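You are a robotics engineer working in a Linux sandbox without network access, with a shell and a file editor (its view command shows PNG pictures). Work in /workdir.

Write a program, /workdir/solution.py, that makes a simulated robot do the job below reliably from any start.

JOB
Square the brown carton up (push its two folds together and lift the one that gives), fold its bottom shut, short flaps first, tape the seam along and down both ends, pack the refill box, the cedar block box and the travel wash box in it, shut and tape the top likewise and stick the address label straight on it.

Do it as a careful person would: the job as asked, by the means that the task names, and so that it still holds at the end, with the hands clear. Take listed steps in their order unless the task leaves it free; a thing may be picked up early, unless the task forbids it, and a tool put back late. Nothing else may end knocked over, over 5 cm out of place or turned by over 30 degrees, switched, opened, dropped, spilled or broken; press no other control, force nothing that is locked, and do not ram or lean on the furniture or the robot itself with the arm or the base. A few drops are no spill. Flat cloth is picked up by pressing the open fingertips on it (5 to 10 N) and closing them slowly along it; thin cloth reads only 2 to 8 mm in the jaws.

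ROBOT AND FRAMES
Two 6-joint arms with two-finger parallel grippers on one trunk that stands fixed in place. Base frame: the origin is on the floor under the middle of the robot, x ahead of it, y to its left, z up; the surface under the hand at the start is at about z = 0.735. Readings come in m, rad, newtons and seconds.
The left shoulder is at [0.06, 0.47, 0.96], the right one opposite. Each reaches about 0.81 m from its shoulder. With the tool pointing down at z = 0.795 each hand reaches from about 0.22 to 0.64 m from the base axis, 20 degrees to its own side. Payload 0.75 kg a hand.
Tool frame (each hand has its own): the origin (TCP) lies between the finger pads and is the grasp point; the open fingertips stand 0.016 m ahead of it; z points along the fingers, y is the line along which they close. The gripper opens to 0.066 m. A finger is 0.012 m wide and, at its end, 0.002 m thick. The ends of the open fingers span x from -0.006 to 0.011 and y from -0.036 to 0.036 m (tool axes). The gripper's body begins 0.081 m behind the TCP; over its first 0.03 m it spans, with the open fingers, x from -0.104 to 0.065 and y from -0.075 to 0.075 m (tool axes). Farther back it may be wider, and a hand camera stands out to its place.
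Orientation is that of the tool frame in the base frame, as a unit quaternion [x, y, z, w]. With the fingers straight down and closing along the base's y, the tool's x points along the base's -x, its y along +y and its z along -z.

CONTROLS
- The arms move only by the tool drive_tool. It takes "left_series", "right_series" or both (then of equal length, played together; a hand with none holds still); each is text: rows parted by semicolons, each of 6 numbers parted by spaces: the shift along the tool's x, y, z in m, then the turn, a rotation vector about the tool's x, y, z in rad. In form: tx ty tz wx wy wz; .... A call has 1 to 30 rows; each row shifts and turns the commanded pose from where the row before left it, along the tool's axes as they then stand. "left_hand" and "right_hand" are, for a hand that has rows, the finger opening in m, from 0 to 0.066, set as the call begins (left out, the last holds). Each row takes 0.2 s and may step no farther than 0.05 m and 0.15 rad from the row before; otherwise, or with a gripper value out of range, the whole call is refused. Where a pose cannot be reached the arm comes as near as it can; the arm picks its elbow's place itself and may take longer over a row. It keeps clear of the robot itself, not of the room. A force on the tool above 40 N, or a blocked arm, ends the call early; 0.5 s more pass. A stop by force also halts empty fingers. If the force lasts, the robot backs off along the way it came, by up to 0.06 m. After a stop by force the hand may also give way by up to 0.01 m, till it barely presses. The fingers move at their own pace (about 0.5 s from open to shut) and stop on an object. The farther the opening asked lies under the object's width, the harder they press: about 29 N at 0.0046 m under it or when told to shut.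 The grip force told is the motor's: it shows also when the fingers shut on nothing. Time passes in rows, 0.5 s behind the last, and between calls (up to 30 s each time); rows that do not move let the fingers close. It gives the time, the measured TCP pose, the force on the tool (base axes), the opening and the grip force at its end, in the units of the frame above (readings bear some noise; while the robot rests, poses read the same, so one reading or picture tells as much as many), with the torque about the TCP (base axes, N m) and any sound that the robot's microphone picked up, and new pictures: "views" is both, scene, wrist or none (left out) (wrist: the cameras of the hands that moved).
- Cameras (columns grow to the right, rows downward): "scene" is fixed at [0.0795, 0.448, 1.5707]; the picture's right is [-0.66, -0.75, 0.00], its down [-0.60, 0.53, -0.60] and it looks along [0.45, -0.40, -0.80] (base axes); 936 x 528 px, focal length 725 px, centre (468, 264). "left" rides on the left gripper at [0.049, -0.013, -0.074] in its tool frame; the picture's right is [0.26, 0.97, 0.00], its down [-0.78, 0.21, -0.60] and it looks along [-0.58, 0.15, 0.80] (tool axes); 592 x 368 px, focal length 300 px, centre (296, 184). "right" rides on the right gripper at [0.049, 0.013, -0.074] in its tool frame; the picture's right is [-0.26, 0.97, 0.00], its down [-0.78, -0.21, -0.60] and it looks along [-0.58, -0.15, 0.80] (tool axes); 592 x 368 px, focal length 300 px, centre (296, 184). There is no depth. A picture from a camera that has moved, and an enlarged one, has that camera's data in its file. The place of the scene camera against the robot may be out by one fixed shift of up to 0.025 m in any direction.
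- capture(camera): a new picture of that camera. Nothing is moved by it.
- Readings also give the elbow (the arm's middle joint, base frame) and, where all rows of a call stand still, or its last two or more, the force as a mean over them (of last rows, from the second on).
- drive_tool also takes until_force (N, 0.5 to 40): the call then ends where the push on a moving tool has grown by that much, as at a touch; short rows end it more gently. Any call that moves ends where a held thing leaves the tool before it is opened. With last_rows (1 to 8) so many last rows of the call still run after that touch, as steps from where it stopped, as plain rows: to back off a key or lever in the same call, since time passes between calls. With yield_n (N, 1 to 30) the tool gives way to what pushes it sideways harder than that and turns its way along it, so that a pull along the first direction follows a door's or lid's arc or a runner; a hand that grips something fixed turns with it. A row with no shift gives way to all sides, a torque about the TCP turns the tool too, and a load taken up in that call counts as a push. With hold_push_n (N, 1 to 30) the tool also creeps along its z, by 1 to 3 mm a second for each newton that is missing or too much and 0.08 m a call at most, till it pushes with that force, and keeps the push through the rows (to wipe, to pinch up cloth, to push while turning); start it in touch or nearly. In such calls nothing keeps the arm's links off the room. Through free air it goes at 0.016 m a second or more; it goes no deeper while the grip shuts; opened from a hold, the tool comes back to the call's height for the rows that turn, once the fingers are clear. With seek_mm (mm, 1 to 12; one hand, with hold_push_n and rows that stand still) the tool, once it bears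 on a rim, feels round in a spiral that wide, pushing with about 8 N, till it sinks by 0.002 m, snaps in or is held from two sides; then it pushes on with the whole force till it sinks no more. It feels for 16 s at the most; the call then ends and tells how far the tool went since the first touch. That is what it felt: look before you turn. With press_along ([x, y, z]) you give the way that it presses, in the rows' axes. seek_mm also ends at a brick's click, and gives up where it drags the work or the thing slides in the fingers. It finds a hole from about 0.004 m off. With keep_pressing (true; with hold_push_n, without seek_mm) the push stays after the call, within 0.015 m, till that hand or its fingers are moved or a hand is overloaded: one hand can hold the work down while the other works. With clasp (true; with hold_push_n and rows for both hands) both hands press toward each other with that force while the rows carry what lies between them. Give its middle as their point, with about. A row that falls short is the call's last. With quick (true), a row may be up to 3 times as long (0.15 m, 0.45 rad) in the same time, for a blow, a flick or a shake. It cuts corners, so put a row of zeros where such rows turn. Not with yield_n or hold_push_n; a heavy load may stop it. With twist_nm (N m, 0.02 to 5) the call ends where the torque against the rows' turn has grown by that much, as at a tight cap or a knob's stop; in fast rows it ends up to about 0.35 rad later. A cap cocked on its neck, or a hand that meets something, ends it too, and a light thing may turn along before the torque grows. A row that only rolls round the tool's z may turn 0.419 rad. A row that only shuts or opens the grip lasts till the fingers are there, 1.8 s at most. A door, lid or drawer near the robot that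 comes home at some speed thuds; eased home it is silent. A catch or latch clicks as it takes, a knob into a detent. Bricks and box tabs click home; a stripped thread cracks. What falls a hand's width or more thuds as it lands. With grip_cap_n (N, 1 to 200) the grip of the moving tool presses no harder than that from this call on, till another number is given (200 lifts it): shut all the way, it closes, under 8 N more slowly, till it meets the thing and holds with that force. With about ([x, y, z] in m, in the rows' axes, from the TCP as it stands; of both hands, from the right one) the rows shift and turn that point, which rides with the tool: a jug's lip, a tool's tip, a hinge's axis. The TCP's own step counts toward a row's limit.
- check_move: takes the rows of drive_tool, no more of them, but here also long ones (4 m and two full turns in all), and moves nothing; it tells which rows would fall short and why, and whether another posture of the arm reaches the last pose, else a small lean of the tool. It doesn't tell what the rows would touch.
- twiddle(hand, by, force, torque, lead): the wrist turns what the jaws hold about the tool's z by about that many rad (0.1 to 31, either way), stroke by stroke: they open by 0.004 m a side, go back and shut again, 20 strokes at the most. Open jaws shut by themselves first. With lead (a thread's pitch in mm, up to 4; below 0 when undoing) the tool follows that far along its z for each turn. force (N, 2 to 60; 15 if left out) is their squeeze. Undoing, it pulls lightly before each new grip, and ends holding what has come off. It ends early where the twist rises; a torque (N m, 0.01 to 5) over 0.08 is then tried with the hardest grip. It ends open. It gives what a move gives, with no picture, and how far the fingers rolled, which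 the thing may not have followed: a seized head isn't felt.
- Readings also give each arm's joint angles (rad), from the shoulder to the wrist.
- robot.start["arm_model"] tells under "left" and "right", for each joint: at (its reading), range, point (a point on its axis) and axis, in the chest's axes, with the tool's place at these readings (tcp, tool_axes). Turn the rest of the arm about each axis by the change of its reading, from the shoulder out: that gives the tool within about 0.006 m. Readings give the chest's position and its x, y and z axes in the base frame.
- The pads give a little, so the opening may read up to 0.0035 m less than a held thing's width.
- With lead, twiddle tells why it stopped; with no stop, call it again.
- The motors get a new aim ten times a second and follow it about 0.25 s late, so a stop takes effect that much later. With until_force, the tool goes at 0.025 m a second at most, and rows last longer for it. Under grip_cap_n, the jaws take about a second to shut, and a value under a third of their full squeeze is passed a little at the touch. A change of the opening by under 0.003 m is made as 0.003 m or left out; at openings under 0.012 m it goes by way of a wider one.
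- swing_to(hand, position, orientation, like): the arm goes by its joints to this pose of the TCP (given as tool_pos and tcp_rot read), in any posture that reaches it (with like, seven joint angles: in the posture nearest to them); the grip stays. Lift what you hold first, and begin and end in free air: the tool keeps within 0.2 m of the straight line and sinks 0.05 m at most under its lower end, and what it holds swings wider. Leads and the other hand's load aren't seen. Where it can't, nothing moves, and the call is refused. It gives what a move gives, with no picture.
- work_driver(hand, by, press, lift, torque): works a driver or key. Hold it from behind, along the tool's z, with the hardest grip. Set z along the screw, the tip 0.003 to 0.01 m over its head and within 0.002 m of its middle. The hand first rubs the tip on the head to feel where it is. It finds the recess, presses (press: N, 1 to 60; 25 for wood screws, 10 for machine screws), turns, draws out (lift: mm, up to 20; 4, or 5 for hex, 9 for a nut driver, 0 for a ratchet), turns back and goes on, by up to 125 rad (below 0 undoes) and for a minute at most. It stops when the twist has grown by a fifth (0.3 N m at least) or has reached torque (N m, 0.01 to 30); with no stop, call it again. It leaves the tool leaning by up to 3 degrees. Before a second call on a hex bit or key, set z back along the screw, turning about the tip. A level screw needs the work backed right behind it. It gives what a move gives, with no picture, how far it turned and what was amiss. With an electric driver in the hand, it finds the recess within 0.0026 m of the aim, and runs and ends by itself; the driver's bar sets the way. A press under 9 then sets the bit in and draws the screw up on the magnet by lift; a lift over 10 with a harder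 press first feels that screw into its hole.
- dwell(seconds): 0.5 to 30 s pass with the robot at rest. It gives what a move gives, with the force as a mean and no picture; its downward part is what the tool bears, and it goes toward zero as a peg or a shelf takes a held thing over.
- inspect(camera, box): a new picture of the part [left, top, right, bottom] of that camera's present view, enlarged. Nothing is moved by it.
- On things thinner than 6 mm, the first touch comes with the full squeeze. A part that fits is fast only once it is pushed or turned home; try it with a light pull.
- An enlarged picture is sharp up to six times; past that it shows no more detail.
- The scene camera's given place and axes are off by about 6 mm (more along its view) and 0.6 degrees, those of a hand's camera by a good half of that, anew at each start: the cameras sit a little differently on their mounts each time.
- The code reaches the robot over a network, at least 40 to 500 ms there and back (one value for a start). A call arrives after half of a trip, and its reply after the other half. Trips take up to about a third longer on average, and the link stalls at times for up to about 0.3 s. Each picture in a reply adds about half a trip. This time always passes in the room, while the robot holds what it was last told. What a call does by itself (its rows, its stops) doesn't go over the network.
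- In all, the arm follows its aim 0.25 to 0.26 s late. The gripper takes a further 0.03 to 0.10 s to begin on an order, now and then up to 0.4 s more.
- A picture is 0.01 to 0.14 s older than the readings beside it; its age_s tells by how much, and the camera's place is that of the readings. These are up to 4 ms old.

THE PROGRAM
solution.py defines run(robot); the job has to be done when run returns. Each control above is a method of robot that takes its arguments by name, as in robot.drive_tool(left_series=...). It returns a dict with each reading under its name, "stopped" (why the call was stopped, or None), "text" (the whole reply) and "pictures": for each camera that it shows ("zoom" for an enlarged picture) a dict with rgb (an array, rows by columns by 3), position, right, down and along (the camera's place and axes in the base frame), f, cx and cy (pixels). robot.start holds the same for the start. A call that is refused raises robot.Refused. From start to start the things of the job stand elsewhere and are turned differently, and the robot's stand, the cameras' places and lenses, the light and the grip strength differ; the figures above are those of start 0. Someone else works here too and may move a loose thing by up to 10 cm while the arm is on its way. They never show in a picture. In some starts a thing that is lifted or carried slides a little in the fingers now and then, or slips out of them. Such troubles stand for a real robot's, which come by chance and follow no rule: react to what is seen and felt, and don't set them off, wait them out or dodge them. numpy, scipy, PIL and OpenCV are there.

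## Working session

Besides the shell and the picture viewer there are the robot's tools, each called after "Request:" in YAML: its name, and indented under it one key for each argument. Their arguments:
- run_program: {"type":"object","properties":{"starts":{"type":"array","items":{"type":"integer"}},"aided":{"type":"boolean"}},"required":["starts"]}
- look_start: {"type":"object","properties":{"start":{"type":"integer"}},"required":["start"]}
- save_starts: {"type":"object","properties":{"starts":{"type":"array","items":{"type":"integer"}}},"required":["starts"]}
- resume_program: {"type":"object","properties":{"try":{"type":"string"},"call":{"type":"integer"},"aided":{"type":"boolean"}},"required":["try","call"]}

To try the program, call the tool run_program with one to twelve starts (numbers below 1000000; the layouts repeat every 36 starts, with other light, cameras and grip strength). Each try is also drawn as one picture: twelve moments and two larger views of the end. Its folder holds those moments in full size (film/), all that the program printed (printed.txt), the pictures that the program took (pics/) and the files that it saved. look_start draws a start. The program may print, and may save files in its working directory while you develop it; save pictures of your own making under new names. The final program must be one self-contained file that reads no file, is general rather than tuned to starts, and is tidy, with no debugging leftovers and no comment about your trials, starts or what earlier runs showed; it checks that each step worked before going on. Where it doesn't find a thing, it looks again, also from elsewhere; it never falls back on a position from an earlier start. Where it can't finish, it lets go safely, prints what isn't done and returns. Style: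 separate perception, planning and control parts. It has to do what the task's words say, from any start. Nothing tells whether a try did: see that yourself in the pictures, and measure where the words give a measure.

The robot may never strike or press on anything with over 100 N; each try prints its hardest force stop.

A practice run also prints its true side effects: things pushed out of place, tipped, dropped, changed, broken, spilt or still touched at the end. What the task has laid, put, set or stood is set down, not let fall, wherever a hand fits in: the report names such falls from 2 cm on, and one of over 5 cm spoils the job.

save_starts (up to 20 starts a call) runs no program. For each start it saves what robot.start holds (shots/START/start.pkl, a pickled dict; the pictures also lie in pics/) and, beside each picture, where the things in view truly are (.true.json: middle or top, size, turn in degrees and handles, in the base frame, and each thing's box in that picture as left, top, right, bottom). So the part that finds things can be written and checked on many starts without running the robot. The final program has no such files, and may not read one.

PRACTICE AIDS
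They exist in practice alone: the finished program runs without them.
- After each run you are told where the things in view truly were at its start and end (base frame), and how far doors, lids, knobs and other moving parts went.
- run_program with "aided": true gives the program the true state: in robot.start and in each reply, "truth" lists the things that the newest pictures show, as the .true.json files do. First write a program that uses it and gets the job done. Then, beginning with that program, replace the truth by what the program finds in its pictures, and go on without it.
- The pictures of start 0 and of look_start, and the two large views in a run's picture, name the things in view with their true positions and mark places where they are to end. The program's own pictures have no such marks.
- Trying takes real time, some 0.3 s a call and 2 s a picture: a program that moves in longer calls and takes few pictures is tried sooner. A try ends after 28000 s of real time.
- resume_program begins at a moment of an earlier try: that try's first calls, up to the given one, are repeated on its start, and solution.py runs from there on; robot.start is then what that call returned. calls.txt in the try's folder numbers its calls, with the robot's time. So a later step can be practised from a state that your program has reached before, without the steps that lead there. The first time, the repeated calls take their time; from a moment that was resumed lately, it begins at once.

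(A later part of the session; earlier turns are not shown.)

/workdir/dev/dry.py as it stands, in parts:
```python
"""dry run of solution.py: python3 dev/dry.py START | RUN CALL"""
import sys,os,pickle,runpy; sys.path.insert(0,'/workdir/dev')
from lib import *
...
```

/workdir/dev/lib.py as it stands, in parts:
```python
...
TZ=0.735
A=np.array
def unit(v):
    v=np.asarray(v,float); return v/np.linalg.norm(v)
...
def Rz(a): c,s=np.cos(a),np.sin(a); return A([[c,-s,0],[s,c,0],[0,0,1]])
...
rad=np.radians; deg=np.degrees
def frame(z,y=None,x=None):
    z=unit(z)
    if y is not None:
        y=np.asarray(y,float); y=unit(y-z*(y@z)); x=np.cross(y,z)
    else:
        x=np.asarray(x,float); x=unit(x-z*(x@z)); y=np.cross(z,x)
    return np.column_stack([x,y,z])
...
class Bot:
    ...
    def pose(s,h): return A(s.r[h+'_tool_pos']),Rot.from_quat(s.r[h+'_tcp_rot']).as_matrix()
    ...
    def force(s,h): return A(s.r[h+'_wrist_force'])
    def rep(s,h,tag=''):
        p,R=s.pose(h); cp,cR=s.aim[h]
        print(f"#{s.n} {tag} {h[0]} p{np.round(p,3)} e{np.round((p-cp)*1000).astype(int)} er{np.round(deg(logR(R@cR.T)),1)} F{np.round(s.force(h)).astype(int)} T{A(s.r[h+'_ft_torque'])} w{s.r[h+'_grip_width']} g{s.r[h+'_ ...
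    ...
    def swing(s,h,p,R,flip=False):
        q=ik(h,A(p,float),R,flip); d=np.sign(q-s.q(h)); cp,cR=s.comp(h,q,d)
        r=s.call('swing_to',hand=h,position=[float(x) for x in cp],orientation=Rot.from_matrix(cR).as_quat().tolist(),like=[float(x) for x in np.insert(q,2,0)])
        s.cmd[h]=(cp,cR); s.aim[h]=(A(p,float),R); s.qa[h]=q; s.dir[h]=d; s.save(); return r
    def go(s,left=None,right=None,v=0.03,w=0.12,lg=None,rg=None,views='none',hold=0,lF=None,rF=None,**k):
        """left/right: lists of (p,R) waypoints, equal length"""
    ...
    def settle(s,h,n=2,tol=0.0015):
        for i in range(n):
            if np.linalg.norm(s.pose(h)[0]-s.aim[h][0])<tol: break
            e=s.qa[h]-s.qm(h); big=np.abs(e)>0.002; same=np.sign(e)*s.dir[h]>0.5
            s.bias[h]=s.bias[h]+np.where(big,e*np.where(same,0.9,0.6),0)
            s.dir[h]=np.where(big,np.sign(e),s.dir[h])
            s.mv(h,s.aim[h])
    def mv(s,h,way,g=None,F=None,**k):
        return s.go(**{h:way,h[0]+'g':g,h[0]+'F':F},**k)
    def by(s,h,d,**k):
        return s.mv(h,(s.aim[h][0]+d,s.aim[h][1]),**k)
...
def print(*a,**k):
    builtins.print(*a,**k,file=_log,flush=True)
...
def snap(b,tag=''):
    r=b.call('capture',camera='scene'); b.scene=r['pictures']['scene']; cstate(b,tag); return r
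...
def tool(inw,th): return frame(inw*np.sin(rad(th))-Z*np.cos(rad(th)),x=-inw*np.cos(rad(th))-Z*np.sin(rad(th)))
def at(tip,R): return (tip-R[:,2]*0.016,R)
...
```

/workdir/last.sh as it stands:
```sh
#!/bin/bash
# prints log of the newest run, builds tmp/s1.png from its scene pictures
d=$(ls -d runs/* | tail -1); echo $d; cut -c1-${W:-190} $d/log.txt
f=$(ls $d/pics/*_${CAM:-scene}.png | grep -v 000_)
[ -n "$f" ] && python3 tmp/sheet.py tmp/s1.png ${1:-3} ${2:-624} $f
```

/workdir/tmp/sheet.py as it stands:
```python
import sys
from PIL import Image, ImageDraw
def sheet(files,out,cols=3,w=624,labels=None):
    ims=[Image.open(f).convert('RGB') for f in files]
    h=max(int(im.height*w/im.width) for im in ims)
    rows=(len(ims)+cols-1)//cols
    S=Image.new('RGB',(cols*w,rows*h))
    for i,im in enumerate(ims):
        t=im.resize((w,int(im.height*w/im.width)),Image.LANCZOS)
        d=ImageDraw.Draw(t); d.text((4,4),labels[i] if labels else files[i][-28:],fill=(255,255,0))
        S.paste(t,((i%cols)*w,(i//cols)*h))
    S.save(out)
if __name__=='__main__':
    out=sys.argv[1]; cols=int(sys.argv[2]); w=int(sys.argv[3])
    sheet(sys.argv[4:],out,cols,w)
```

Request:
resume_program:
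  try: "021_start26"
  call: 12
  aided: true

```text
start 26: the program ran to its end; ended at 41 s after 21 calls; force stops 0; side effects: parcel gun is still touched; picture: runs/022_start26/film.png
truly, at the start (base frame, m): brown carton middle [0.435, 0.12, 0.737], turned -90.0 degrees; refill box middle [0.344, 0.383, 0.755], turned -164.0 degrees; brown carton inside top [0.375, 0.12, 0.813], turned -90.0 degrees; cedar block box middle [0.652, 0.31, 0.75], turned 152.0 degrees; travel wash box middle [0.649, 0.154, 0.752], turned -96.0 degrees; address label middle [0.565, -0.275, 0.81], turned -90.0 degrees; brown carton back bottom flap middle [0.331, -0.03, 0.746], turned to 0.0 degrees (shut 90.0, open 0.0); brown carton back wall middle [0.435, -0.03, 0.746], turned to 178.0 degrees (shut 90.0, open 0.0); brown carton front bottom flap middle [0.331, 0.12, 0.737], turned to 0.0 degrees (shut 90.0, open 0.0); brown carton left bottom flap middle [0.335, 0.155, 0.743], turned to 0.0 degrees (shut 90.0, open 0.0); brown carton back top flap middle [0.539, -0.03, 0.746], turned to 0.0 degrees (shut 90.0, open 0.0); brown carton left wall middle [0.435, 0.155, 0.743], turned to 2.0 degrees (shut 90.0, open 0.0); red tape gun middle [0.383, -0.316, 0.764], turned -70.0 degrees; brown carton left top flap middle [0.535, 0.155, 0.743], turned to 0.0 degrees (shut 90.0, open 0.0); brown carton front top flap middle [0.539, 0.12, 0.737], turned to 0.0 degrees (shut 90.0, open 0.0); label feeder middle [0.591, -0.275, 0.772], turned -90.0 degrees
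truly, at the end (base frame, m): refill box middle [0.344, 0.383, 0.755], turned -164.0 degrees; brown carton inside top [0.375, 0.12, 0.813], turned -90.0 degrees; cedar block box middle [0.652, 0.31, 0.75], turned 152.0 degrees; travel wash box middle [0.649, 0.154, 0.752], turned -96.0 degrees; address label middle [0.565, -0.275, 0.81], turned -90.0 degrees; red tape gun middle [0.494, -0.068, 0.874], turned 153.0 degrees; brown carton left wall middle [0.435, 0.155, 0.743], turned to 2.0 degrees (shut 90.0, open 0.0); brown carton left top flap middle [0.535, 0.155, 0.743], turned to 0.0 degrees (shut 90.0, open 0.0); brown carton left bottom flap middle [0.335, 0.155, 0.743], turned to 0.0 degrees (shut 90.0, open 0.0); brown carton front top flap middle [0.539, 0.12, 0.737], turned to -0.0 degrees (shut 90.0, open 0.0); brown carton front bottom flap middle [0.331, 0.12, 0.737], turned to -0.0 degrees (shut 90.0, open 0.0); brown carton back top flap middle [0.539, -0.03, 0.746], turned to 0.0 degrees (shut 90.0, open 0.0); brown carton back wall middle [0.435, -0.03, 0.746], turned to 178.0 degrees (shut 90.0, open 0.0); brown carton back bottom flap middle [0.331, -0.03, 0.746], turned to 0.0 degrees (shut 90.0, open 0.0); label feeder middle [0.591, -0.275, 0.772], turned -90.0 degrees; carton leaflet middle [0.814, 0.045, 0.868], turned -90.0 degrees
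truly, parts that move: brown carton back bottom flap turns from 90 (shut) to 0 (open) degrees: 0 at the start, 0 to 0 on the way, 0 at the end; brown carton back wall turns from 90 (shut) to 0 (open) degrees: 178 at the start, 178 to 178 on the way, 178 at the end; brown carton front bottom flap turns from 90 (shut) to 0 (open) degrees: 0 at the start, 0 to 0 on the way, -0 at the end; brown carton left bottom flap turns from 90 (shut) to 0 (open) degrees: 0 at the start, 0 to 0 on the way, 0 at the end; brown carton back top flap turns from 90 (shut) to 0 (open) degrees: 0 at the start, 0 to 0 on the way, 0 at the end; brown carton left wall turns from 90 (shut) to 0 (open) degrees: 2 at the start, 2 to 2 on the way, 2 at the end; brown carton left top flap turns from 90 (shut) to 0 (open) degrees: 0 at the start, 0 to 0 on the way, 0 at the end; brown carton front top flap turns from 90 (shut) to 0 (open) degrees: 0 at the start, 0 to 0 on the way, -0 at the end
```

```bash
cd /workdir && CAM=zoom ./last.sh 4 480
```

```text
runs/022_start26
  #13  bw=178.0 lw=2.0
  gun in tool [ 0.0502 -0.017   0.0323] theta 48.04327280171008
  #15  bw=178.0 lw=2.0
  gun in tool [ 0.0464 -0.017   0.0316] theta 48.96897517609873
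#16 pressed r p[ 0.446 -0.018  0.947] e[-2  5  2] er[0.8 0.  0.2] F[-1  0  8] T[-0.21 -0.41 -0.02] w0.0218 g25 
   roller [ 0.4978 -0.0618  0.7594]
#18 rolled r p[ 0.416 -0.006  0.944] e[ 3 -2 -1] er[-0.2  0.1 -0.5] F[4 5 2] T[-0.24 -0.38  0.1 ] w0.022 g25 
   roller [ 0.4674 -0.0536  0.7573]
  #20  bw=178.0 lw=2.0
  #20  gun c[0.437, -0.037, 0.903] y-33.0 t88 | tool: c[ 0.046 -0.009  0.029] h[-0.015  0.017 -0.039]
#21 0 r p[ 0.508 -0.059  0.956] e[ 6 -4  2] er[-0.6 -1.5 -0.1] F[-2 -2 10] T[ 0.   -0.03 -0.05] w0.0217 g25 
   roller [ 0.4766 -0.0561  0.7595]
#23 rolled r p[ 0.463 -0.038  0.935] e[ -4  -4 -18] er[-2.6  1.1  1. ] F[5 4 0] T[-0.06  0.3   0.05] w0.0218 g25 
   roller [ 0.4225 -0.0433  0.7404]
  #25  bw=178.0 lw=2.0
  #25  gun c[0.458, -0.076, 0.891] y-118.0 t65 | tool: c[ 0.055 -0.014  0.013] h[-0.028  0.004 -0.028]
#26 30 r p[ 0.544 -0.082  0.896] e[ -4   0 -14] er[-2.1 -1.1  1.8] F[-8 -3  0] T[ 0.09  0.46 -0.15] w0.0222 g25 
   roller [ 0.4285 -0.0397  0.7397]
#28 rolled r p[ 0.516 -0.068  0.896] e[  3  -7 -15] er[-2.1 -1.9  1.7] F[ 9  3 -1] T[-0.05  0.33  0.07] w0.0222 g24 
   roller [ 0.4026 -0.0263  0.7374]
  #30  bw=178.0 lw=2.0
  #30  gun c[0.49, -0.099, 0.846] y-162.0 t65 | tool: c[ 0.061 -0.015  0.011] h[-0.027 -0.002 -0.023]
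#31 up r p[ 0.515 -0.06   0.935] e[ 2  1 -5] er[-0.6  0.2  0. ] F[ 0  0 -7] T[ 0.05 -0.16 -0.03] w0.0218 g24 
   roller [ 0.3971 -0.0105  0.7827]
```

View /workdir/tmp/s1.png

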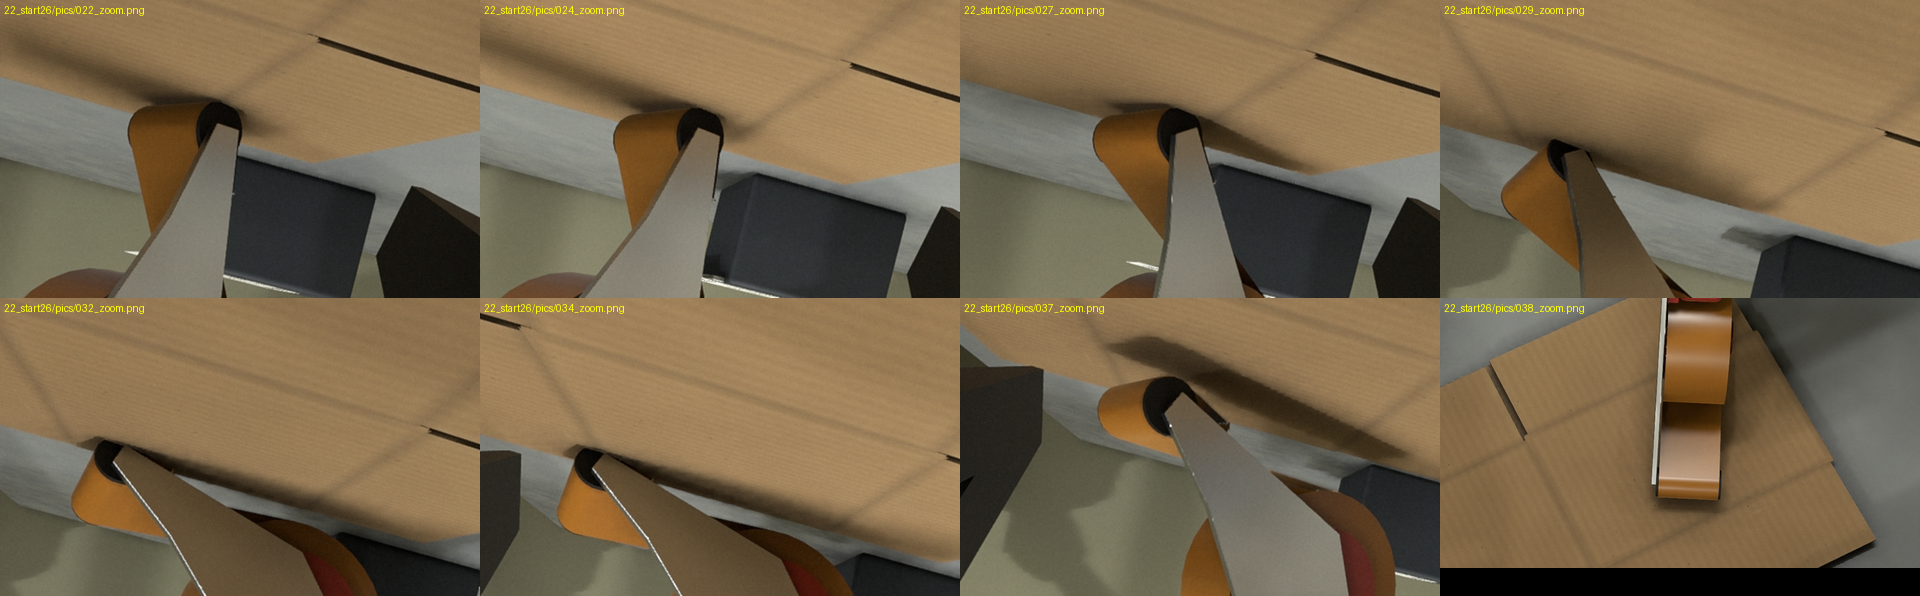

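```bash
cd /workdir
ls runs/*/pics/*zoom.png | head -30; ls tmp/*.png
```

```text
runs/005_start2/pics/004_zoom.png
runs/005_start2/pics/005_zoom.png
runs/005_start2/pics/006_zoom.png
runs/005_start4/pics/004_zoom.png
runs/005_start4/pics/005_zoom.png
runs/005_start4/pics/006_zoom.png
runs/017_start26/pics/019_zoom.png
runs/021_start26/pics/016_zoom.png
runs/021_start26/pics/019_zoom.png
runs/021_start26/pics/021_zoom.png
runs/021_start26/pics/023_zoom.png
runs/021_start26/pics/025_zoom.png
runs/021_start26/pics/027_zoom.png
runs/021_start26/pics/030_zoom.png
runs/021_start26/pics/032_zoom.png
runs/021_start26/pics/035_zoom.png
runs/021_start26/pics/037_zoom.png
runs/022_start26/pics/022_zoom.png
runs/022_start26/pics/024_zoom.png
runs/022_start26/pics/027_zoom.png
runs/022_start26/pics/029_zoom.png
runs/022_start26/pics/032_zoom.png
runs/022_start26/pics/034_zoom.png
runs/022_start26/pics/037_zoom.png
runs/022_start26/pics/038_zoom.png
tmp/s1.png
```

```bash
cd /workdir && python3 tmp/sheet.py tmp/s1.png 2 936 runs/005_start2/pics/00[456]_zoom.png runs/005_start4/pics/004_zoom.png
```

```text
(no output)
```

View /workdir/tmp/s1.png

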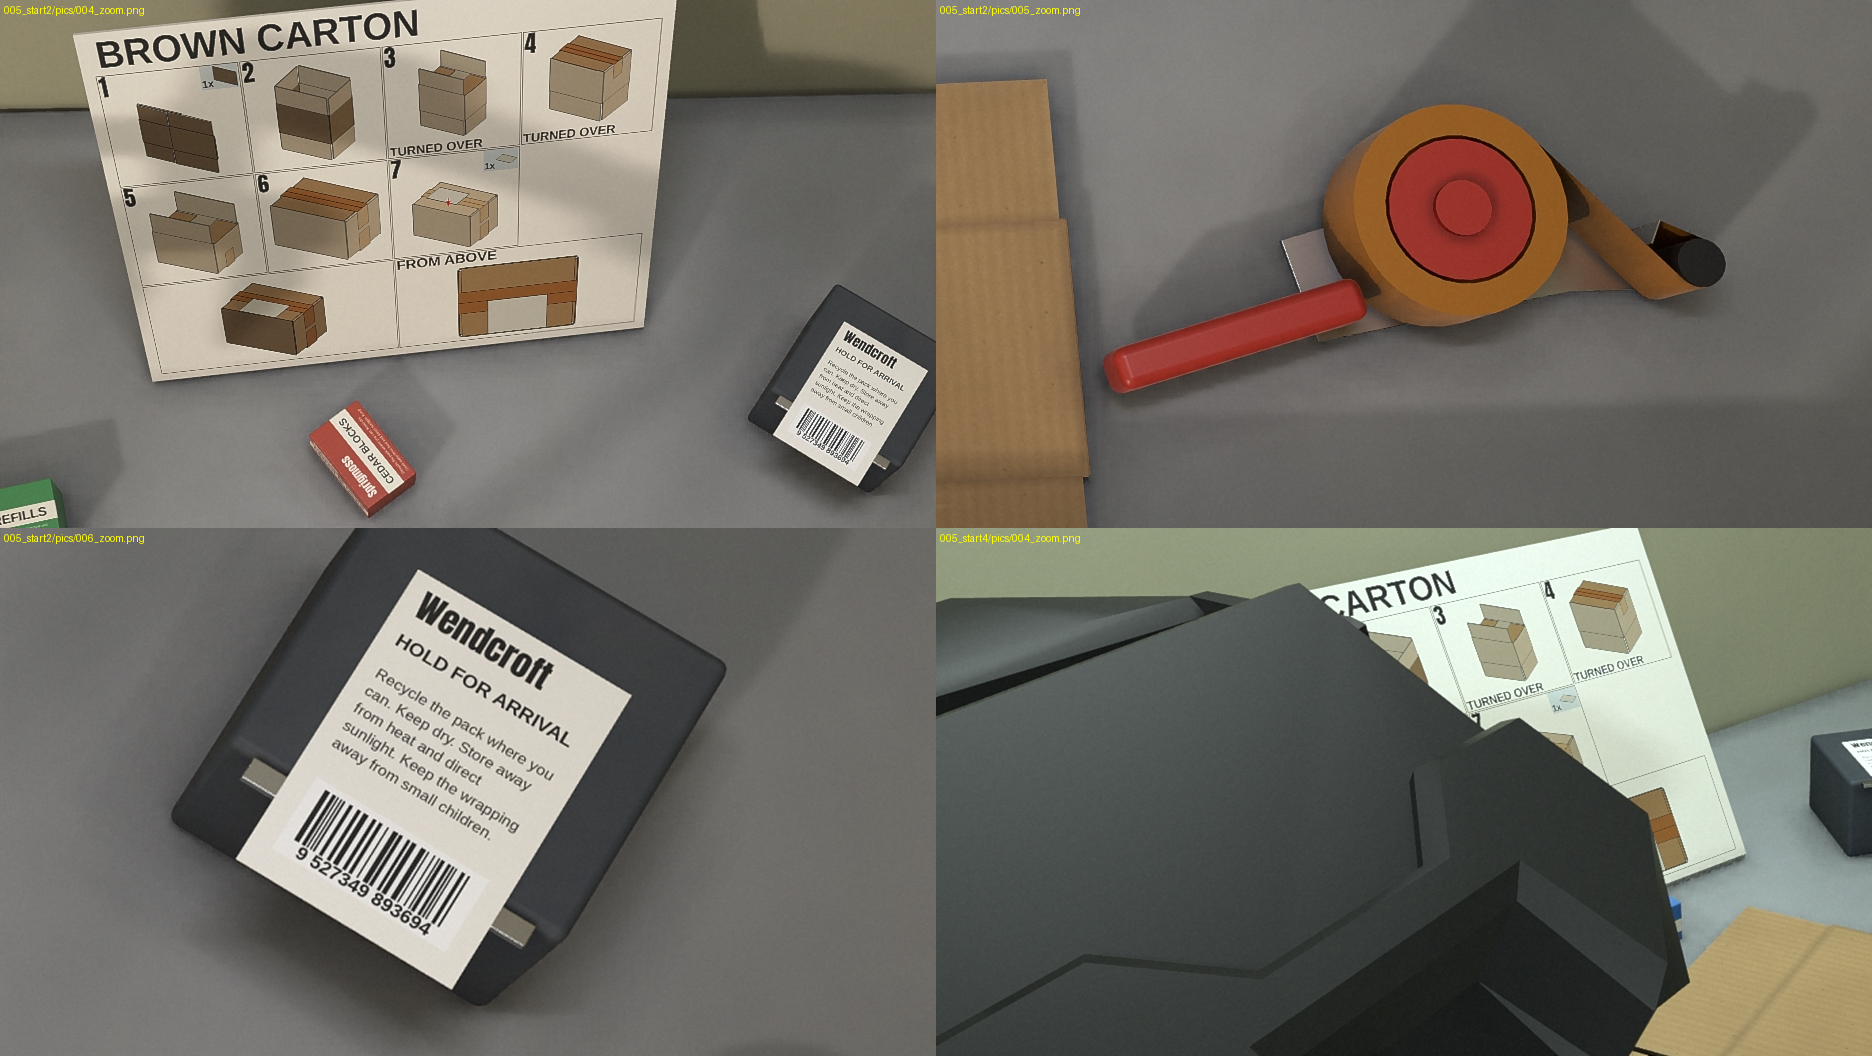

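```bash
cd /workdir && for r in 011 012 013; do echo == $r; cut -c1-150 runs/${r}_start26/log.txt | head -32; done; ls runs/013_start26
```

```text
== 011
-- 10 0
#8 14 l p[0.437 0.238 0.753] e[ 2 -1 -1] er[ 0.2 -0.3 -0.2] F[-4 16  4] T[ 0.14 -0.08  0.15] w0.066 g0 
#8 14 r p[ 0.436 -0.146  0.776] e[ 1  3 -2] er[-0.3 -0.2  0.2] F[  2 -12  -3] T[-0.26  0.05 -0.06] w0.066 g0 
  #9  C[0.434, 0.124, 0.743] y-90.0 t3 bw=178.0 lw=2.0
#10 20 l p[0.437 0.238 0.753] e[ 2 -1 -1] er[ 0.3 -0.3 -0.2] F[-3 20  4] T[0.23 0.01 0.05] w0.066 g0 
#10 20 r p[ 0.437 -0.146  0.777] e[ 2  3 -1] er[-0.3 -0.3  0.2] F[  1 -19  -2] T[-0.18  0.17 -0.05] w0.066 g0 
  #11  C[0.434, 0.124, 0.743] y-90.0 t3 bw=178.0 lw=2.0
#12 26 l p[0.437 0.238 0.753] e[ 2 -1 -1] er[ 0.3 -0.4 -0.2] F[-5 29  3] T[ 0.27 -0.1   0.29] w0.066 g0 
#12 26 r p[ 0.437 -0.146  0.778] e[ 2  3 -1] er[-0.3 -0.4  0.2] F[  0 -26  -2] T[-0.18 -0.04 -0.24] w0.066 g0 
  #13  C[0.434, 0.124, 0.743] y-90.0 t3 bw=177.6 lw=2.4
-- -5 0
#24 14 l p[0.435 0.238 0.753] e[ 1 -1 -1] er[0.5 0.3 0. ] F[-1 16  3] T[0.24 0.36 0.11] w0.066 g0 
#24 14 r p[ 0.436 -0.144  0.777] e[ 2 -3 -2] er[-0.3  0.3 -0.4] F[ -2 -17  -1] T[ 0.03  0.06 -0.12] w0.066 g0 
  #25  C[0.436, 0.128, 0.744] y-90.0 t4 bw=178.0 lw=2.0
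#26 20 l p[0.436 0.239 0.753] e[ 2  0 -1] er[0.6 0.2 0.1] F[-2 24  3] T[0.24 0.43 0.25] w0.066 g0 
#26 20 r p[ 0.438 -0.144  0.778] e[ 4 -3 -1] er[-0.3 -0.  -0.2] F[  2 -21   0] T[-0.23  0.17 -0.24] w0.066 g0 
  #27  C[0.436, 0.128, 0.744] y-90.0 t4 bw=178.0 lw=2.0
STOP stopped in row 5 (right hand): the arm was blocked (hand on something outside); the commanded pose is now the measured one
#28 26 l p[0.437 0.239 0.753] e[0 0 0] er[0.8 0.1 0. ] F[ 2 -2 -1] T[ 0.02  0.05 -0.02] w0.066 g0 STOP
#28 26 r p[ 0.438 -0.142  0.778] e[0 0 0] er[-0.2 -0.2 -0.2] F[2 3 1] T[-0.05  0.02  0.01] w0.066 g0 STOP
  #29  C[0.437, 0.128, 0.737] y-90.0 t0 bw=178.0 lw=2.0
== 012
[312.6766 -20.6658]
-- 25 -12
#16 12 l p[0.446 0.25  0.754] e[11  8  2] er[ 0.3 -0.8  0.7] F[-5 21 17] T[ 0.33  0.55 -0.46] w0.066 g0 
#16 12 r p[ 0.434 -0.139  0.772] e[-1  4 -2] er[ 0.2 -0.   0.3] F[ 5 -9 -2] T[-0.18  0.24 -0.27] w0.066 g0 
  #17  bw=178.0 lw=2.0
#18 18 l p[0.446 0.25  0.754] e[11  7  2] er[ 0.3 -0.7  0.6] F[-6 26 16] T[ 0.47  0.47 -0.24] w0.066 g0 
#18 18 r p[ 0.435 -0.139  0.773] e[ 0  4 -1] er[ 0.2 -0.   0.3] F[  0 -17  -1] T[-0.02  0.12 -0.13] w0.066 g0 
  #19  bw=178.0 lw=2.0
STOP stopped in row 5 (left hand): the arm was blocked (hand on something outside); the commanded pose is now the measured one
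#20 24 l p[0.446 0.25  0.754] e[0 0 0] er[ 0.3 -0.6  0.6] F[-3  0  2] T[ 0.   -0.16 -0.02] w0.066 g0 STOP
#20 24 r p[ 0.435 -0.139  0.774] e[0 0 0] er[ 0.1 -0.2  0.3] F[ 3  2 -1] T[-0.08  0.07  0.  ] w0.066 g0 STOP
  #21  bw=178.0 lw=2.0
== 013
#11 16 l p[0.436 0.234 0.755] e[ 1 -5  0] er[ 0.3 -0.  -0.2] F[-1 17  3] T[0.25 0.3  0.24] w0.066 g0 
#11 16 r p[ 0.438 -0.148  0.792] e[3 1 2] er[-0.1 -0.3  0.2] F[ -2 -19  -1] T[-0.06 -0.02 -0.18] w0.066 g0 
  #12  C[0.436, 0.121, 0.746] y-90.0 t5 bw=176.1 lw=3.9
#13 20 l p[0.436 0.234 0.755] e[ 1 -5  0] er[ 0.3  0.1 -0.4] F[-5 22  2] T[0.18 0.02 0.2 ] w0.066 g0 
#13 20 r p[ 0.438 -0.145  0.794] e[3 4 4] er[ 0.4 -0.5  0.4] F[  1 -17   0] T[-0.2  -0.1  -0.16] w0.066 g0 
  #14  C[0.436, 0.12, 0.737] y-90.0 t0 bw=163.3 lw=16.7
None
calls.txt
film
film.png
hist.pkl
log.txt
pics
printed.txt
solution.py
```

```bash
cd /workdir && cat runs/013_start26/solution.py; cat > solution.py <<'E'
import sys; sys.path.insert(0,'/workdir/dev')
from lib import *
def run(robot):
    b=Bot(robot)
    first=True
    for tl,zl,zr in ((20,3.5,8.5),(20,0.5,6),(10,0.5,0.5),(20,3.5,3),(10,3.5,8.5)):
        c=b.truth['c']; C=A(c['centre']); C[2]=TZ; ex=Rz(rad(c['yaw']))@X
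        Rl,Rr=tool(ex,tl),tool(-ex,tl)
        L=lambda d,z: at(C+(-0.11-0.006-d)*ex+z*Z,Rl); R=lambda d,z: at(C+(0.26+0.006+d)*ex+z*Z,Rr)
        if first: b.swing('left',*L(0.015,0.06)); b.swing('right',*R(0.015,0.06)); first=False
        b.go(L(0.015,0.015),R(0.015,0.015)); b.settle('left'); b.settle('right')
        b.go(L(0.015,-0.003),R(0.015,-0.003),v=0.005)
        off={h:(b.pose(h)[0]+0.016*b.pose(h)[1][:,2])[2]-TZ for h in H}
        print('--',tl,zl,zr,'touch',off['left'],off['right'],b.force('left')[2],b.force('right')[2])
        zl=zl/1000+off['left']; zr=zr/1000+off['right']
        b.go(L(0.015,zl),R(0.015,zr),v=0.005); b.settle('left',tol=0.0007); b.settle('right',tol=0.0007)
        b.go(L(0,zl),R(0,zr),v=0.005)
        b.go(L(0,zl),R(0,zr),lF=8*ex,rF=-8*ex,hold=4); b.rep('left'); b.rep('right')
        b.go(L(0,zl),R(-0.002,zr+0.04),v=0.005)
        for F in (14,19,24):
            d=unit(ex+0.11*Z)
            r=b.go(L(0,zl),R(-0.002,zr+0.04),lF=F*d,rF=-F*d,hold=4); snap(b,f"F{F} {b.force('left')@ex:.0f} {b.force('right')@ex:.0f}")
            if r['stopped'] or b.truth['c back wall']['now']<170: break
        b.go(L(0,zl),R(0,zr),lF=6*ex,rF=-6*ex,v=0.005)
        b.go(L(0.015,0.015),R(0.015,0.015),lF=0*ex,rF=0*ex,v=0.005); snap(b)
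E
python3 dev/dry.py 26 2>&1 | tail -2
```

```text
import sys; sys.path.insert(0,'/workdir/dev')
from lib import *
def run(robot):
    b=Bot(robot)
    c=A([0.435,0.12,TZ]); ex=-Y
    lf=c-0.11*ex; rf=c+0.26*ex; g=0.066
    RL=tool(ex,10); RR=tool(-ex,10)
    b.swing('right',*at(rf+0.025*ex+0.1*Z,RR)); b.swing('left',*at(lf-0.03*ex+0.1*Z,RL))
    b.go(left=at(lf-0.02*ex+0.004*Z,RL),right=at(rf+0.02*ex+0.004*Z,RR),v=0.015)
    for h in H: b.settle(h)
    b.go(left=at(lf-0.006*ex+0.004*Z,RL),right=at(rf+0.006*ex+0.004*Z,RR),v=0.005)
    b.go(left=b.aim['left'],right=b.aim['right'],lF=8*ex,rF=-8*ex,hold=3)
    b.by('right',0.035*Z,v=0.005)
    for F in (16,20,22,24,26,26,26,28,28,30):
        r=b.go(left=b.aim['left'],right=b.aim['right'],lF=F*ex,rF=-F*ex,hold=10)
        b.rep('left',F); b.rep('right',F); snap(b)
        t=b.truth.get('c left wall',{}).get('now',0)
        if t>6 or r['stopped']: break
    print(r['stopped'])
dry ok
```

Request:
run_program:
  starts: [26]
  aided: true

```text
start 26: the program ran to its end; ended at 130 s after 106 calls; force stops 0; side effects: none; picture: runs/023_start26/film.png
truly, at the start (base frame, m): brown carton middle [0.435, 0.12, 0.737], turned -90.0 degrees; refill box middle [0.344, 0.383, 0.755], turned -164.0 degrees; brown carton inside top [0.375, 0.12, 0.813], turned -90.0 degrees; cedar block box middle [0.652, 0.31, 0.75], turned 152.0 degrees; travel wash box middle [0.649, 0.154, 0.752], turned -96.0 degrees; address label middle [0.565, -0.275, 0.81], turned -90.0 degrees; brown carton back bottom flap middle [0.331, -0.03, 0.746], turned to 0.0 degrees (shut 90.0, open 0.0); brown carton back wall middle [0.435, -0.03, 0.746], turned to 178.0 degrees (shut 90.0, open 0.0); brown carton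 front bottom flap middle [0.331, 0.12, 0.737], turned to 0.0 degrees (shut 90.0, open 0.0); brown carton left bottom flap middle [0.335, 0.155, 0.743], turned to 0.0 degrees (shut 90.0, open 0.0); brown carton back top flap middle [0.539, -0.03, 0.746], turned to 0.0 degrees (shut 90.0, open 0.0); brown carton left wall middle [0.435, 0.155, 0.743], turned to 2.0 degrees (shut 90.0, open 0.0); red tape gun middle [0.383, -0.316, 0.764], turned -70.0 degrees; brown carton left top flap middle [0.535, 0.155, 0.743], turned to 0.0 degrees (shut 90.0, open 0.0); brown carton front top flap middle [0.539, 0.12, 0.737], turned to 0.0 degrees (shut 90.0, open 0.0); label feeder middle [0.591, -0.275, 0.772], turned -90.0 degrees
truly, at the end (base frame, m): brown carton middle [0.371, 0.033, 0.737], turned -80.0 degrees; refill box middle [0.344, 0.383, 0.755], turned -164.0 degrees; brown carton inside top [0.313, 0.023, 0.814], turned -80.0 degrees; cedar block box middle [0.652, 0.31, 0.75], turned 152.0 degrees; travel wash box middle [0.649, 0.154, 0.752], turned -96.0 degrees; address label middle [0.565, -0.275, 0.81], turned -90.0 degrees; brown carton left wall middle [0.365, 0.068, 0.744], turned to 2.0 degrees (shut 90.0, open 0.0); red tape gun middle [0.383, -0.33, 0.764], turned -66.0 degrees; brown carton right wall middle [0.404, -0.149, 0.739], turned to 2.0 degrees (shut 90.0, open 0.0); brown carton left top flap middle [0.464, 0.086, 0.744], turned to 0.1 degrees (shut 90.0, open 0.0); brown carton left bottom flap middle [0.267, 0.05, 0.744], turned to 0.0 degrees (shut 90.0, open 0.0); brown carton back wall middle [0.398, -0.114, 0.746], turned to 178.0 degrees (shut 90.0, open 0.0); brown carton front top flap middle [0.474, 0.052, 0.737], turned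 to 0.0 degrees (shut 90.0, open 0.0); brown carton front bottom flap middle [0.269, 0.015, 0.737], turned to 0.1 degrees (shut 90.0, open 0.0); label feeder middle [0.591, -0.275, 0.772], turned -90.0 degrees; brown carton back bottom flap middle [0.296, -0.132, 0.745], turned to 0.4 degrees (shut 90.0, open 0.0)
truly, parts that move: brown carton back bottom flap turns from 90 (shut) to 0 (open) degrees: 0 at the start, 0 to 0.4 on the way, 0.4 at the end; brown carton back wall turns from 90 (shut) to 0 (open) degrees: 178 at the start, 178 to 178 on the way, 178 at the end; brown carton front bottom flap turns from 90 (shut) to 0 (open) degrees: 0 at the start, 0 to 0.1 on the way, 0.1 at the end; brown carton left bottom flap turns from 90 (shut) to 0 (open) degrees: 0 at the start, 0 to 0 on the way, 0 at the end; brown carton back top flap turns from 90 (shut) to 0 (open) degrees: 0 at the start, 0 to 0 on the way, 0 at the end; brown carton left wall turns from 90 (shut) to 0 (open) degrees: 2 at the start, 2 to 2 on the way, 2 at the end; brown carton left top flap turns from 90 (shut) to 0 (open) degrees: 0 at the start, 0 to 0.1 on the way, 0.1 at the end; brown carton front top flap turns from 90 (shut) to 0 (open) degrees: 0 at the start, 0 to 0 on the way, 0 at the end
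```

```bash
cd /workdir && W=130 ./last.sh
```

```text
runs/023_start26
-- 20 3.5 8.5 touch 0.003617132689018532 0.00479876284953995 15.1 17.0
#14  l p[0.43  0.228 0.758] e[ -5 -14   1] er[-0.2  0.1 -1.3] F[-4  3  1] T[ 0.03 -0.03  0.04] w0.066 g0 
#14  r p[ 0.426 -0.134  0.766] e[-9 17  3] er[ 0.5 -0.1  1.5] F[-3 -3  2] T[-0.04  0.08  0.03] w0.066 g0 
  #17 F14 -2 1 C[0.437, 0.105, 0.737] y-92.0 t0 bw=178.0 lw=2.0
  #19 F19 -2 1 C[0.435, 0.097, 0.737] y-91.0 t0 bw=178.0 lw=2.0
  #21 F24 -1 1 C[0.435, 0.097, 0.737] y-91.0 t0 bw=178.0 lw=2.0
  #24  C[0.434, 0.096, 0.737] y-91.0 t0 bw=178.0 lw=2.0
-- 20 0.5 6 touch 0.003983339610408421 0.00478450408055886 22.7 19.6
#36  l p[0.437 0.215 0.754] e[ 1 -3  0] er[-0.1 -0.6 -0.2] F[-3  9  4] T[ 0.13  0.13 -0.14] w0.0659 g0 
#36  r p[ 0.427 -0.17   0.762] e[-3  5  2] er[-0.   0.1  0.8] F[-3 -8  1] T[-0.14  0.01  0.22] w0.066 g0 
  #39 F14 -3 -1 C[0.434, 0.073, 0.737] y-94.0 t0 bw=178.0 lw=2.0
  #41 F19 -3 0 C[0.432, 0.068, 0.737] y-94.0 t0 bw=178.0 lw=2.0
  #43 F24 -2 1 C[0.428, 0.061, 0.737] y-95.0 t0 bw=178.0 lw=2.0
  #46  C[0.426, 0.058, 0.737] y-93.0 t0 bw=178.0 lw=2.0
-- 10 0.5 0.5 touch 0.0021422144290080825 0.003145848165180265 13.8 18.3
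#55  l p[0.434 0.175 0.753] e[ 1 -1  0] er[ 0.2 -0.2  0.1] F[-2 11  2] T[0.09 0.06 0.14] w0.066 g0 
#55  r p[ 0.413 -0.207  0.755] e[1 4 1] er[ 0.1 -0.3  0.5] F[ -2 -10   3] T[-0.02  0.1   0.06] w0.066 g0 
  #58 F14 -7 0 C[0.395, 0.034, 0.737] y-87.0 t0 bbf=0.4 bw=178.0 lw=2.0
  #60 F19 -12 1 C[0.394, 0.034, 0.737] y-87.0 t0 bbf=0.4 bw=178.0 lw=2.0
  #62 F24 -16 2 C[0.394, 0.033, 0.737] y-87.0 t0 bbf=0.4 bw=178.0 lw=2.0
  #65  C[0.377, 0.02, 0.737] y-81.0 t0 bbf=0.4 bw=178.0 lw=2.0
-- 20 3.5 3 touch 0.00429253950161268 0.005786466751708574 23.1 22.6
#77  l p[0.357 0.13  0.76 ] e[ -1 -10   2] er[-0.5 -0.6 -0.7] F[-4  7  4] T[ 0.07 -0.11  0.14] w0.066 g0 
#77  r p[ 0.417 -0.242  0.757] e[-2  6 -2] er[-0.1  0.   0.6] F[ 0 -5  1] T[-0.04 -0.02  0.07] w0.066 g0 
  #80 F14 -3 -1 C[0.375, 0.02, 0.737] y-81.0 t0 bbf=0.4 bw=178.0 lw=2.0
  #82 F19 -0 0 C[0.375, 0.02, 0.737] y-81.0 t0 bbf=0.4 bw=178.0 lw=2.0
  #84 F24 -3 -0 C[0.375, 0.02, 0.737] y-81.0 t0 bbf=0.4 bw=178.0 lw=2.0
  #87  C[0.375, 0.02, 0.737] y-81.0 t0 bbf=0.4 bw=178.0 lw=2.0
-- 10 3.5 8.5 touch 0.002651888141253167 0.0035358347658842604 14.6 21.2
#96  l p[0.355 0.123 0.762] e[ -2 -14   5] er[-0.7 -0.8 -1.3] F[-4  4  2] T[ 0.06  0.07 -0.08] w0.066 g0 
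#96  r p[ 0.412 -0.232  0.763] e[-5 13  0] er[ 0.1 -0.1  1.5] F[-3 -4  2] T[-0.06 -0.04  0.12] w0.066 g0 
  #99 F14 -2 1 C[0.371, 0.033, 0.737] y-80.0 t0 bbf=0.4 bw=178.0 lw=2.0
  #101 F19 -2 1 C[0.371, 0.033, 0.737] y-80.0 t0 bbf=0.4 bw=178.0 lw=2.0
  #103 F24 -1 1 C[0.371, 0.033, 0.737] y-80.0 t0 bbf=0.4 bw=178.0 lw=2.0
  #106  C[0.371, 0.033, 0.737] y-80.0 t0 bbf=0.4 bw=178.0 lw=2.0
```

```bash
cd /workdir && cat >> dev/lib.py <<'E'
def chis(inw,th,xdir):
    """closed fingers as chisel pointing down and towards inw; tool x near xdir"""
    s=np.cross(Z,inw); return frame(inw*np.sin(rad(th))-Z*np.cos(rad(th)),x=s*np.sign(s@xdir))
def tip(b,h):
    p,R=b.pose(h); return p+0.016*R[:,2]
E
cat > solution.py <<'E'
import sys; sys.path.insert(0,'/workdir/dev')
from lib import *
def run(robot):
    b=Bot(robot)
    off=None
    for tl,zl,zr in ((25,3,7.5),(25,0.5,7.5),(25,3,0.5),(25,0.5,0.5),(25,2,5.5)):
        c=b.truth['c']; C=A(c['centre']); C[2]=TZ; ex=Rz(rad(c['yaw']))@X
        Rl,Rr=chis(ex,tl,-X),chis(-ex,tl,-X)
        L=lambda d,z: at(C+(-0.11-0.003-d)*ex+z*Z,Rl); R=lambda d,z: at(C+(0.26+0.003+d)*ex+z*Z,Rr)
        if not off:
            b.swing('left',*L(0.015,0.06)); b.swing('right',*R(0.015,0.06))
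            b.go(L(0.015,0.015),R(0.015,0.015),lg=0,rg=0); b.settle('left'); b.settle('right')
            b.go(L(0.015,-0.002),R(0.015,-0.002),v=0.005)
            off={h:tip(b,h)[2]-TZ for h in H}
            print('touch',off['left'],off['right'],b.force('left')[2],b.force('right')[2])
        print('--',tl,zl,zr)
        zl=zl/1000+off['left']; zr=zr/1000+off['right']
        b.go(L(0.015,zl),R(0.015,zr),v=0.005); b.settle('left',tol=0.0007); b.settle('right',tol=0.0007)
        b.go(L(0,zl),R(0,zr),v=0.005)
        b.go(L(0,zl),R(0,zr),lF=10*ex,rF=-10*ex,hold=4)
        gap=lambda: (tip(b,'right')-tip(b,'left'))@ex
        print('  z',round(1000*(tip(b,'left')[2]-TZ-off['left']),1),round(1000*(tip(b,'right')[2]-TZ-off['right']),1),'gap',gap())
        if gap()>0.36:
            b.go(L(0,zl),R(-0.002,zr+0.04),v=0.005)
            for F in (14,19,24):
                if gap()<0.355: print('  slipped',gap()); break
                d=unit(ex+0.11*Z)
                r=b.go(L(0,zl),R(-0.002,zr+0.04),lF=F*d,rF=-F*d,hold=6); snap(b,f"F{F} {b.force('left')@ex:.0f} {b.force('right')@ex:.0f} gap {gap():.4f}")
                if r['stopped'] or b.truth['c back wall']['now']<170: break
            b.go(L(0,zl),R(0,zr+0.015),lF=5*ex,rF=-5*ex,v=0.005)
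        b.go(L(0.015,0.015),R(0.015,0.02),lF=0*ex,rF=0*ex,v=0.005); snap(b)
E
python3 dev/dry.py 26 2>&1 | tail -2
```

```text
dry ok
```

Request:
run_program:
  starts: [26]
  aided: true

```text
start 26: the program ran to its end; ended at 95 s after 72 calls; force stops 0; side effects: parcel gun is still touched; picture: runs/024_start26/film.png
truly, at the start (base frame, m): brown carton middle [0.435, 0.12, 0.737], turned -90.0 degrees; refill box middle [0.344, 0.383, 0.755], turned -164.0 degrees; brown carton inside top [0.375, 0.12, 0.813], turned -90.0 degrees; cedar block box middle [0.652, 0.31, 0.75], turned 152.0 degrees; travel wash box middle [0.649, 0.154, 0.752], turned -96.0 degrees; address label middle [0.565, -0.275, 0.81], turned -90.0 degrees; brown carton back bottom flap middle [0.331, -0.03, 0.746], turned to 0.0 degrees (shut 90.0, open 0.0); brown carton back wall middle [0.435, -0.03, 0.746], turned to 178.0 degrees (shut 90.0, open 0.0); brown carton front bottom flap middle [0.331, 0.12, 0.737], turned to 0.0 degrees (shut 90.0, open 0.0); brown carton left bottom flap middle [0.335, 0.155, 0.743], turned to 0.0 degrees (shut 90.0, open 0.0); brown carton back top flap middle [0.539, -0.03, 0.746], turned to 0.0 degrees (shut 90.0, open 0.0); brown carton left wall middle [0.435, 0.155, 0.743], turned to 2.0 degrees (shut 90.0, open 0.0); red tape gun middle [0.383, -0.316, 0.764], turned -70.0 degrees; brown carton left top flap middle [0.535, 0.155, 0.743], turned to 0.0 degrees (shut 90.0, open 0.0); brown carton front top flap middle [0.539, 0.12, 0.737], turned to 0.0 degrees (shut 90.0, open 0.0); label feeder middle [0.591, -0.275, 0.772], turned -90.0 degrees
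truly, at the end (base frame, m): brown carton middle [0.432, 0.04, 0.737], turned -89.0 degrees; refill box middle [0.344, 0.383, 0.755], turned -164.0 degrees; brown carton inside top [0.373, 0.039, 0.814], turned -89.0 degrees; cedar block box middle [0.652, 0.31, 0.75], turned 152.0 degrees; travel wash box middle [0.651, 0.154, 0.752], turned -96.0 degrees; address label middle [0.565, -0.275, 0.81], turned -90.0 degrees; red tape gun middle [0.374, -0.322, 0.764], turned -58.0 degrees; brown carton left wall middle [0.432, 0.075, 0.743], turned to 2.0 degrees (shut 90.0, open 0.0); brown carton right wall middle [0.436, -0.145, 0.739], turned to 2.0 degrees (shut 90.0, open 0.0); brown carton left top flap middle [0.532, 0.077, 0.743], turned to 0.0 degrees (shut 90.0, open 0.0); brown carton back wall middle [0.435, -0.11, 0.746], turned to 178.0 degrees (shut 90.0, open 0.0); brown carton left bottom flap middle [0.332, 0.073, 0.744], turned to -0.7 degrees (shut 90.0, open 0.0); label feeder middle [0.591, -0.275, 0.772], turned -90.0 degrees; brown carton front top flap middle [0.536, 0.042, 0.737], turned to 0.4 degrees (shut 90.0, open 0.0); brown carton back bottom flap middle [0.331, -0.112, 0.746], turned to 0.5 degrees (shut 90.0, open 0.0); brown carton front bottom flap middle [0.329, 0.038, 0.738], turned to 1.1 degrees (shut 90.0, open 0.0)
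truly, parts that move: brown carton back bottom flap turns from 90 (shut) to 0 (open) degrees: 0 at the start, -0.8 to 1.5 on the way, 0.5 at the end; brown carton back wall turns from 90 (shut) to 0 (open) degrees: 178 at the start, 161.2 to 178 on the way, 178 at the end; brown carton front bottom flap turns from 90 (shut) to 0 (open) degrees: 0 at the start, 0 to 1.2 on the way, 1.1 at the end; brown carton left bottom flap turns from 90 (shut) to 0 (open) degrees: 0 at the start, -0.7 to 0 on the way, -0.7 at the end; brown carton back top flap turns from 90 (shut) to 0 (open) degrees: 0 at the start, -2.9 to 1.5 on the way, -1 at the end; brown carton left wall turns from 90 (shut) to 0 (open) degrees: 2 at the start, 2 to 18.8 on the way, 2 at the end; brown carton left top flap turns from 90 (shut) to 0 (open) degrees: 0 at the start, 0 to 0 on the way, 0 at the end; brown carton front top flap turns from 90 (shut) to 0 (open) degrees: 0 at the start, 0 to 0.4 on the way, 0.4 at the end
```

```bash
cd /workdir && W=130 ./last.sh
```

```text
runs/024_start26
touch 0.0009472651130079113 0.0014206403327651218 7.6 9.9
-- 25 3 7.5
  z 3.3 7.4 gap 0.3708691530638677
  #18 F14 -13 13 gap 0.3692 C[0.436, 0.12, 0.749] y-90.0 t6 bw=178.0 lw=2.0
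  #20 F19 -21 18 gap 0.3639 C[0.436, 0.118, 0.737] y-90.0 t0 bw=161.2 lw=18.8
  #23  C[0.445, 0.102, 0.737] y-92.0 t0 bw=173.3 lw=6.7
-- 25 0.5 7.5
  z 1.2 7.8 gap 0.3702958008308873
  #32 F14 -13 9 gap 0.3654 C[0.459, 0.098, 0.74] y-94.0 t1 bw=164.4 fbf=0.6 lw=15.6 rbf=0.4
  #35  C[0.456, 0.08, 0.737] y-94.0 t1 bw=174.4 fbf=0.7 lw=5.6
-- 25 3 0.5
  z 4.5 2.8 gap 0.36918098695270657
  #43 F14 -12 10 gap 0.3681 C[0.475, 0.067, 0.742] y-97.0 t0 bbf=-0.8 bw=168.0 fbf=1.2 lbf=-0.7 lw=12.0 rbf=1.2
  #46  C[0.46, 0.053, 0.737] y-95.0 t0 bbf=-0.8 btf=1.5 bw=176.6 fbf=1.1 ftf=0.4 lbf=-0.7 lw=3.4
-- 25 0.5 0.5
  z 1.4 2.7 gap 0.36887688837321353
  #56 F14 -11 10 gap 0.3688 C[0.436, 0.043, 0.737] y-91.0 t0 bbf=1.5 bw=169.3 fbf=1.1 ftf=0.4 lbf=-0.7 lw=10.7
  #59  C[0.436, 0.044, 0.737] y-91.0 t0 bbf=0.5 btf=-1.3 bw=177.7 fbf=1.1 ftf=0.4 lbf=-0.7 lw=2.3
-- 25 2 5.5
  z 3.6 3.2 gap 0.3693105765656175
  #69 F14 -13 9 gap 0.3657 C[0.433, 0.039, 0.739] y-90.0 t1 bbf=1.5 btf=-1.3 bw=167.5 fbf=1.1 ftf=0.4 lbf=-0.7 lw=12.5
  #72  C[0.432, 0.04, 0.737] y-89.0 t0 bbf=0.5 btf=-1.0 bw=178.0 fbf=1.1 ftf=0.4 lbf=-0.7 lw=2.0
```

```bash
cd /workdir
cat > dev/steps.py <<'E'
from lib import *
def square(b,amax=142):
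    c=b.truth['c']; C=A(c['centre']); C[2]=TZ; ex=Rz(rad(c['yaw']))@X
    Rr=chis(-ex,25,-X); o=ex*np.cos(rad(25))-Z*np.sin(rad(25))
    L=lambda x,z,th=25: at(C+x*ex+z*Z,chis(ex,th,-X)); R=lambda x,z: at(C+x*ex+z*Z-0.033*o,Rr)
    b.swing('left',*L(-0.128,0.06)); b.swing('right',*R(0.272,0.06))
    b.go(L(-0.128,0.015),R(0.272,0.015),lg=0,rg=0.066); b.settle('left'); b.settle('right')
    b.go(L(-0.128,-0.002),R(0.272,-0.001),v=0.005)
    zl=tip(b,'left')[2]-TZ; zr=(tip(b,'right')+0.033*o)[2]-TZ; print('touch',zl,zr,b.force('left')[2],b.force('right')[2])
    b.go(L(-0.112,zl+0.002),R(0.258,zr+0.001),v=0.005)
    b.go(b.aim['left'],b.aim['right'],lF=10*ex,rF=-10*ex,hold=3)
    b.go(b.aim['left'],R(0.256,zr+0.036),v=0.005)
    gap=lambda: (tip(b,'right')+0.033*o-tip(b,'left'))@ex
    for F in (14,18,22,25):
        d=unit(ex+0.11*Z)
        b.go(b.aim['left'],b.aim['right'],lF=F*d,rF=-F*d,hold=6); snap(b,f"F{F} {b.force('left')@ex:.0f} {b.force('right')@ex:.0f} gap {gap():.4f}")
        if b.truth['c left wall']['now']>8: break
    def rtip(a,hx):
        s1=np.interp(a,[17,50,85,180],[0.004,0.012,0.028,0.028])/max(np.sin(rad(a)),0.3) if a>60 else 0
        a=rad(a)
        if s1==0:
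            dep=np.interp(deg(a),[17,60],[0.006,0.019])
            return hx+0.15*np.cos(a)+0.003*np.sin(a)-dep*np.sin(rad(25)),zr+0.0035+0.15*np.sin(a)-0.003*np.cos(a)-dep*np.cos(rad(25))
        s1=(0.028+np.interp(deg(a),[60,85],[-0.01,0])-0.003*(1+np.cos(a)))/np.sin(a)
        return hx+(0.15-s1)*np.cos(a)+0.003*np.sin(a),zr+0.0035+(0.15-s1)*np.sin(a)-0.003*np.cos(a)
    def step(al,F,P=0):
        ls,rs=[],[]
        for a in al:
            hx=0.26-0.15*max(np.cos(rad(a)),0)
            ls.append(L(hx-0.222,zl+0.002,max(25,a-48))); rs.append(R(*rtip(a,hx)))
        d=unit((0.22+0.15*np.cos(rad(a)))*ex+0.15*np.sin(rad(a))*Z)
        b.go(ls,rs,lF=F*d,rF=-F*d-P*Z,v=0.012); b.rep('left',a); b.rep('right'); snap(b)
    step([20,25,30],10); step(range(35,61,5),8); step(range(65,86,5),6); step([90,96],5,7)
    b.mv('left',[L(-0.01,0.02,48),L(-0.09,0.1,40),L(-0.2,0.25,25)],F=0*Z); snap(b)
    for al,F in ((range(100,121,5),-3*ex-8*Z),(list(range(125,amax,5))+[amax],-1*ex-5*Z)):
        b.mv('right',[R(*rtip(a,0.26)) for a in al],F=F,v=0.01); b.rep('right',al[-1]); snap(b)
    b.mv('right',[R(*(A(rtip(a,0.26))+[0.01,0.01])) for a in range(amax,84,-5)],F=0*Z,v=0.01)
    b.by('right',0.08*Z+0.05*ex); snap(b)
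E
cat > solution.py <<'E'
import sys; sys.path.insert(0,'/workdir/dev')
from lib import *
from steps import *
def run(robot):
    b=Bot(robot)
    square(b)
E
sed -i 's/^from lib import \*$/from lib import */' dev/steps.py; python3 dev/dry.py 26 2>&1 | tail -2
```

```text
dry ok
```

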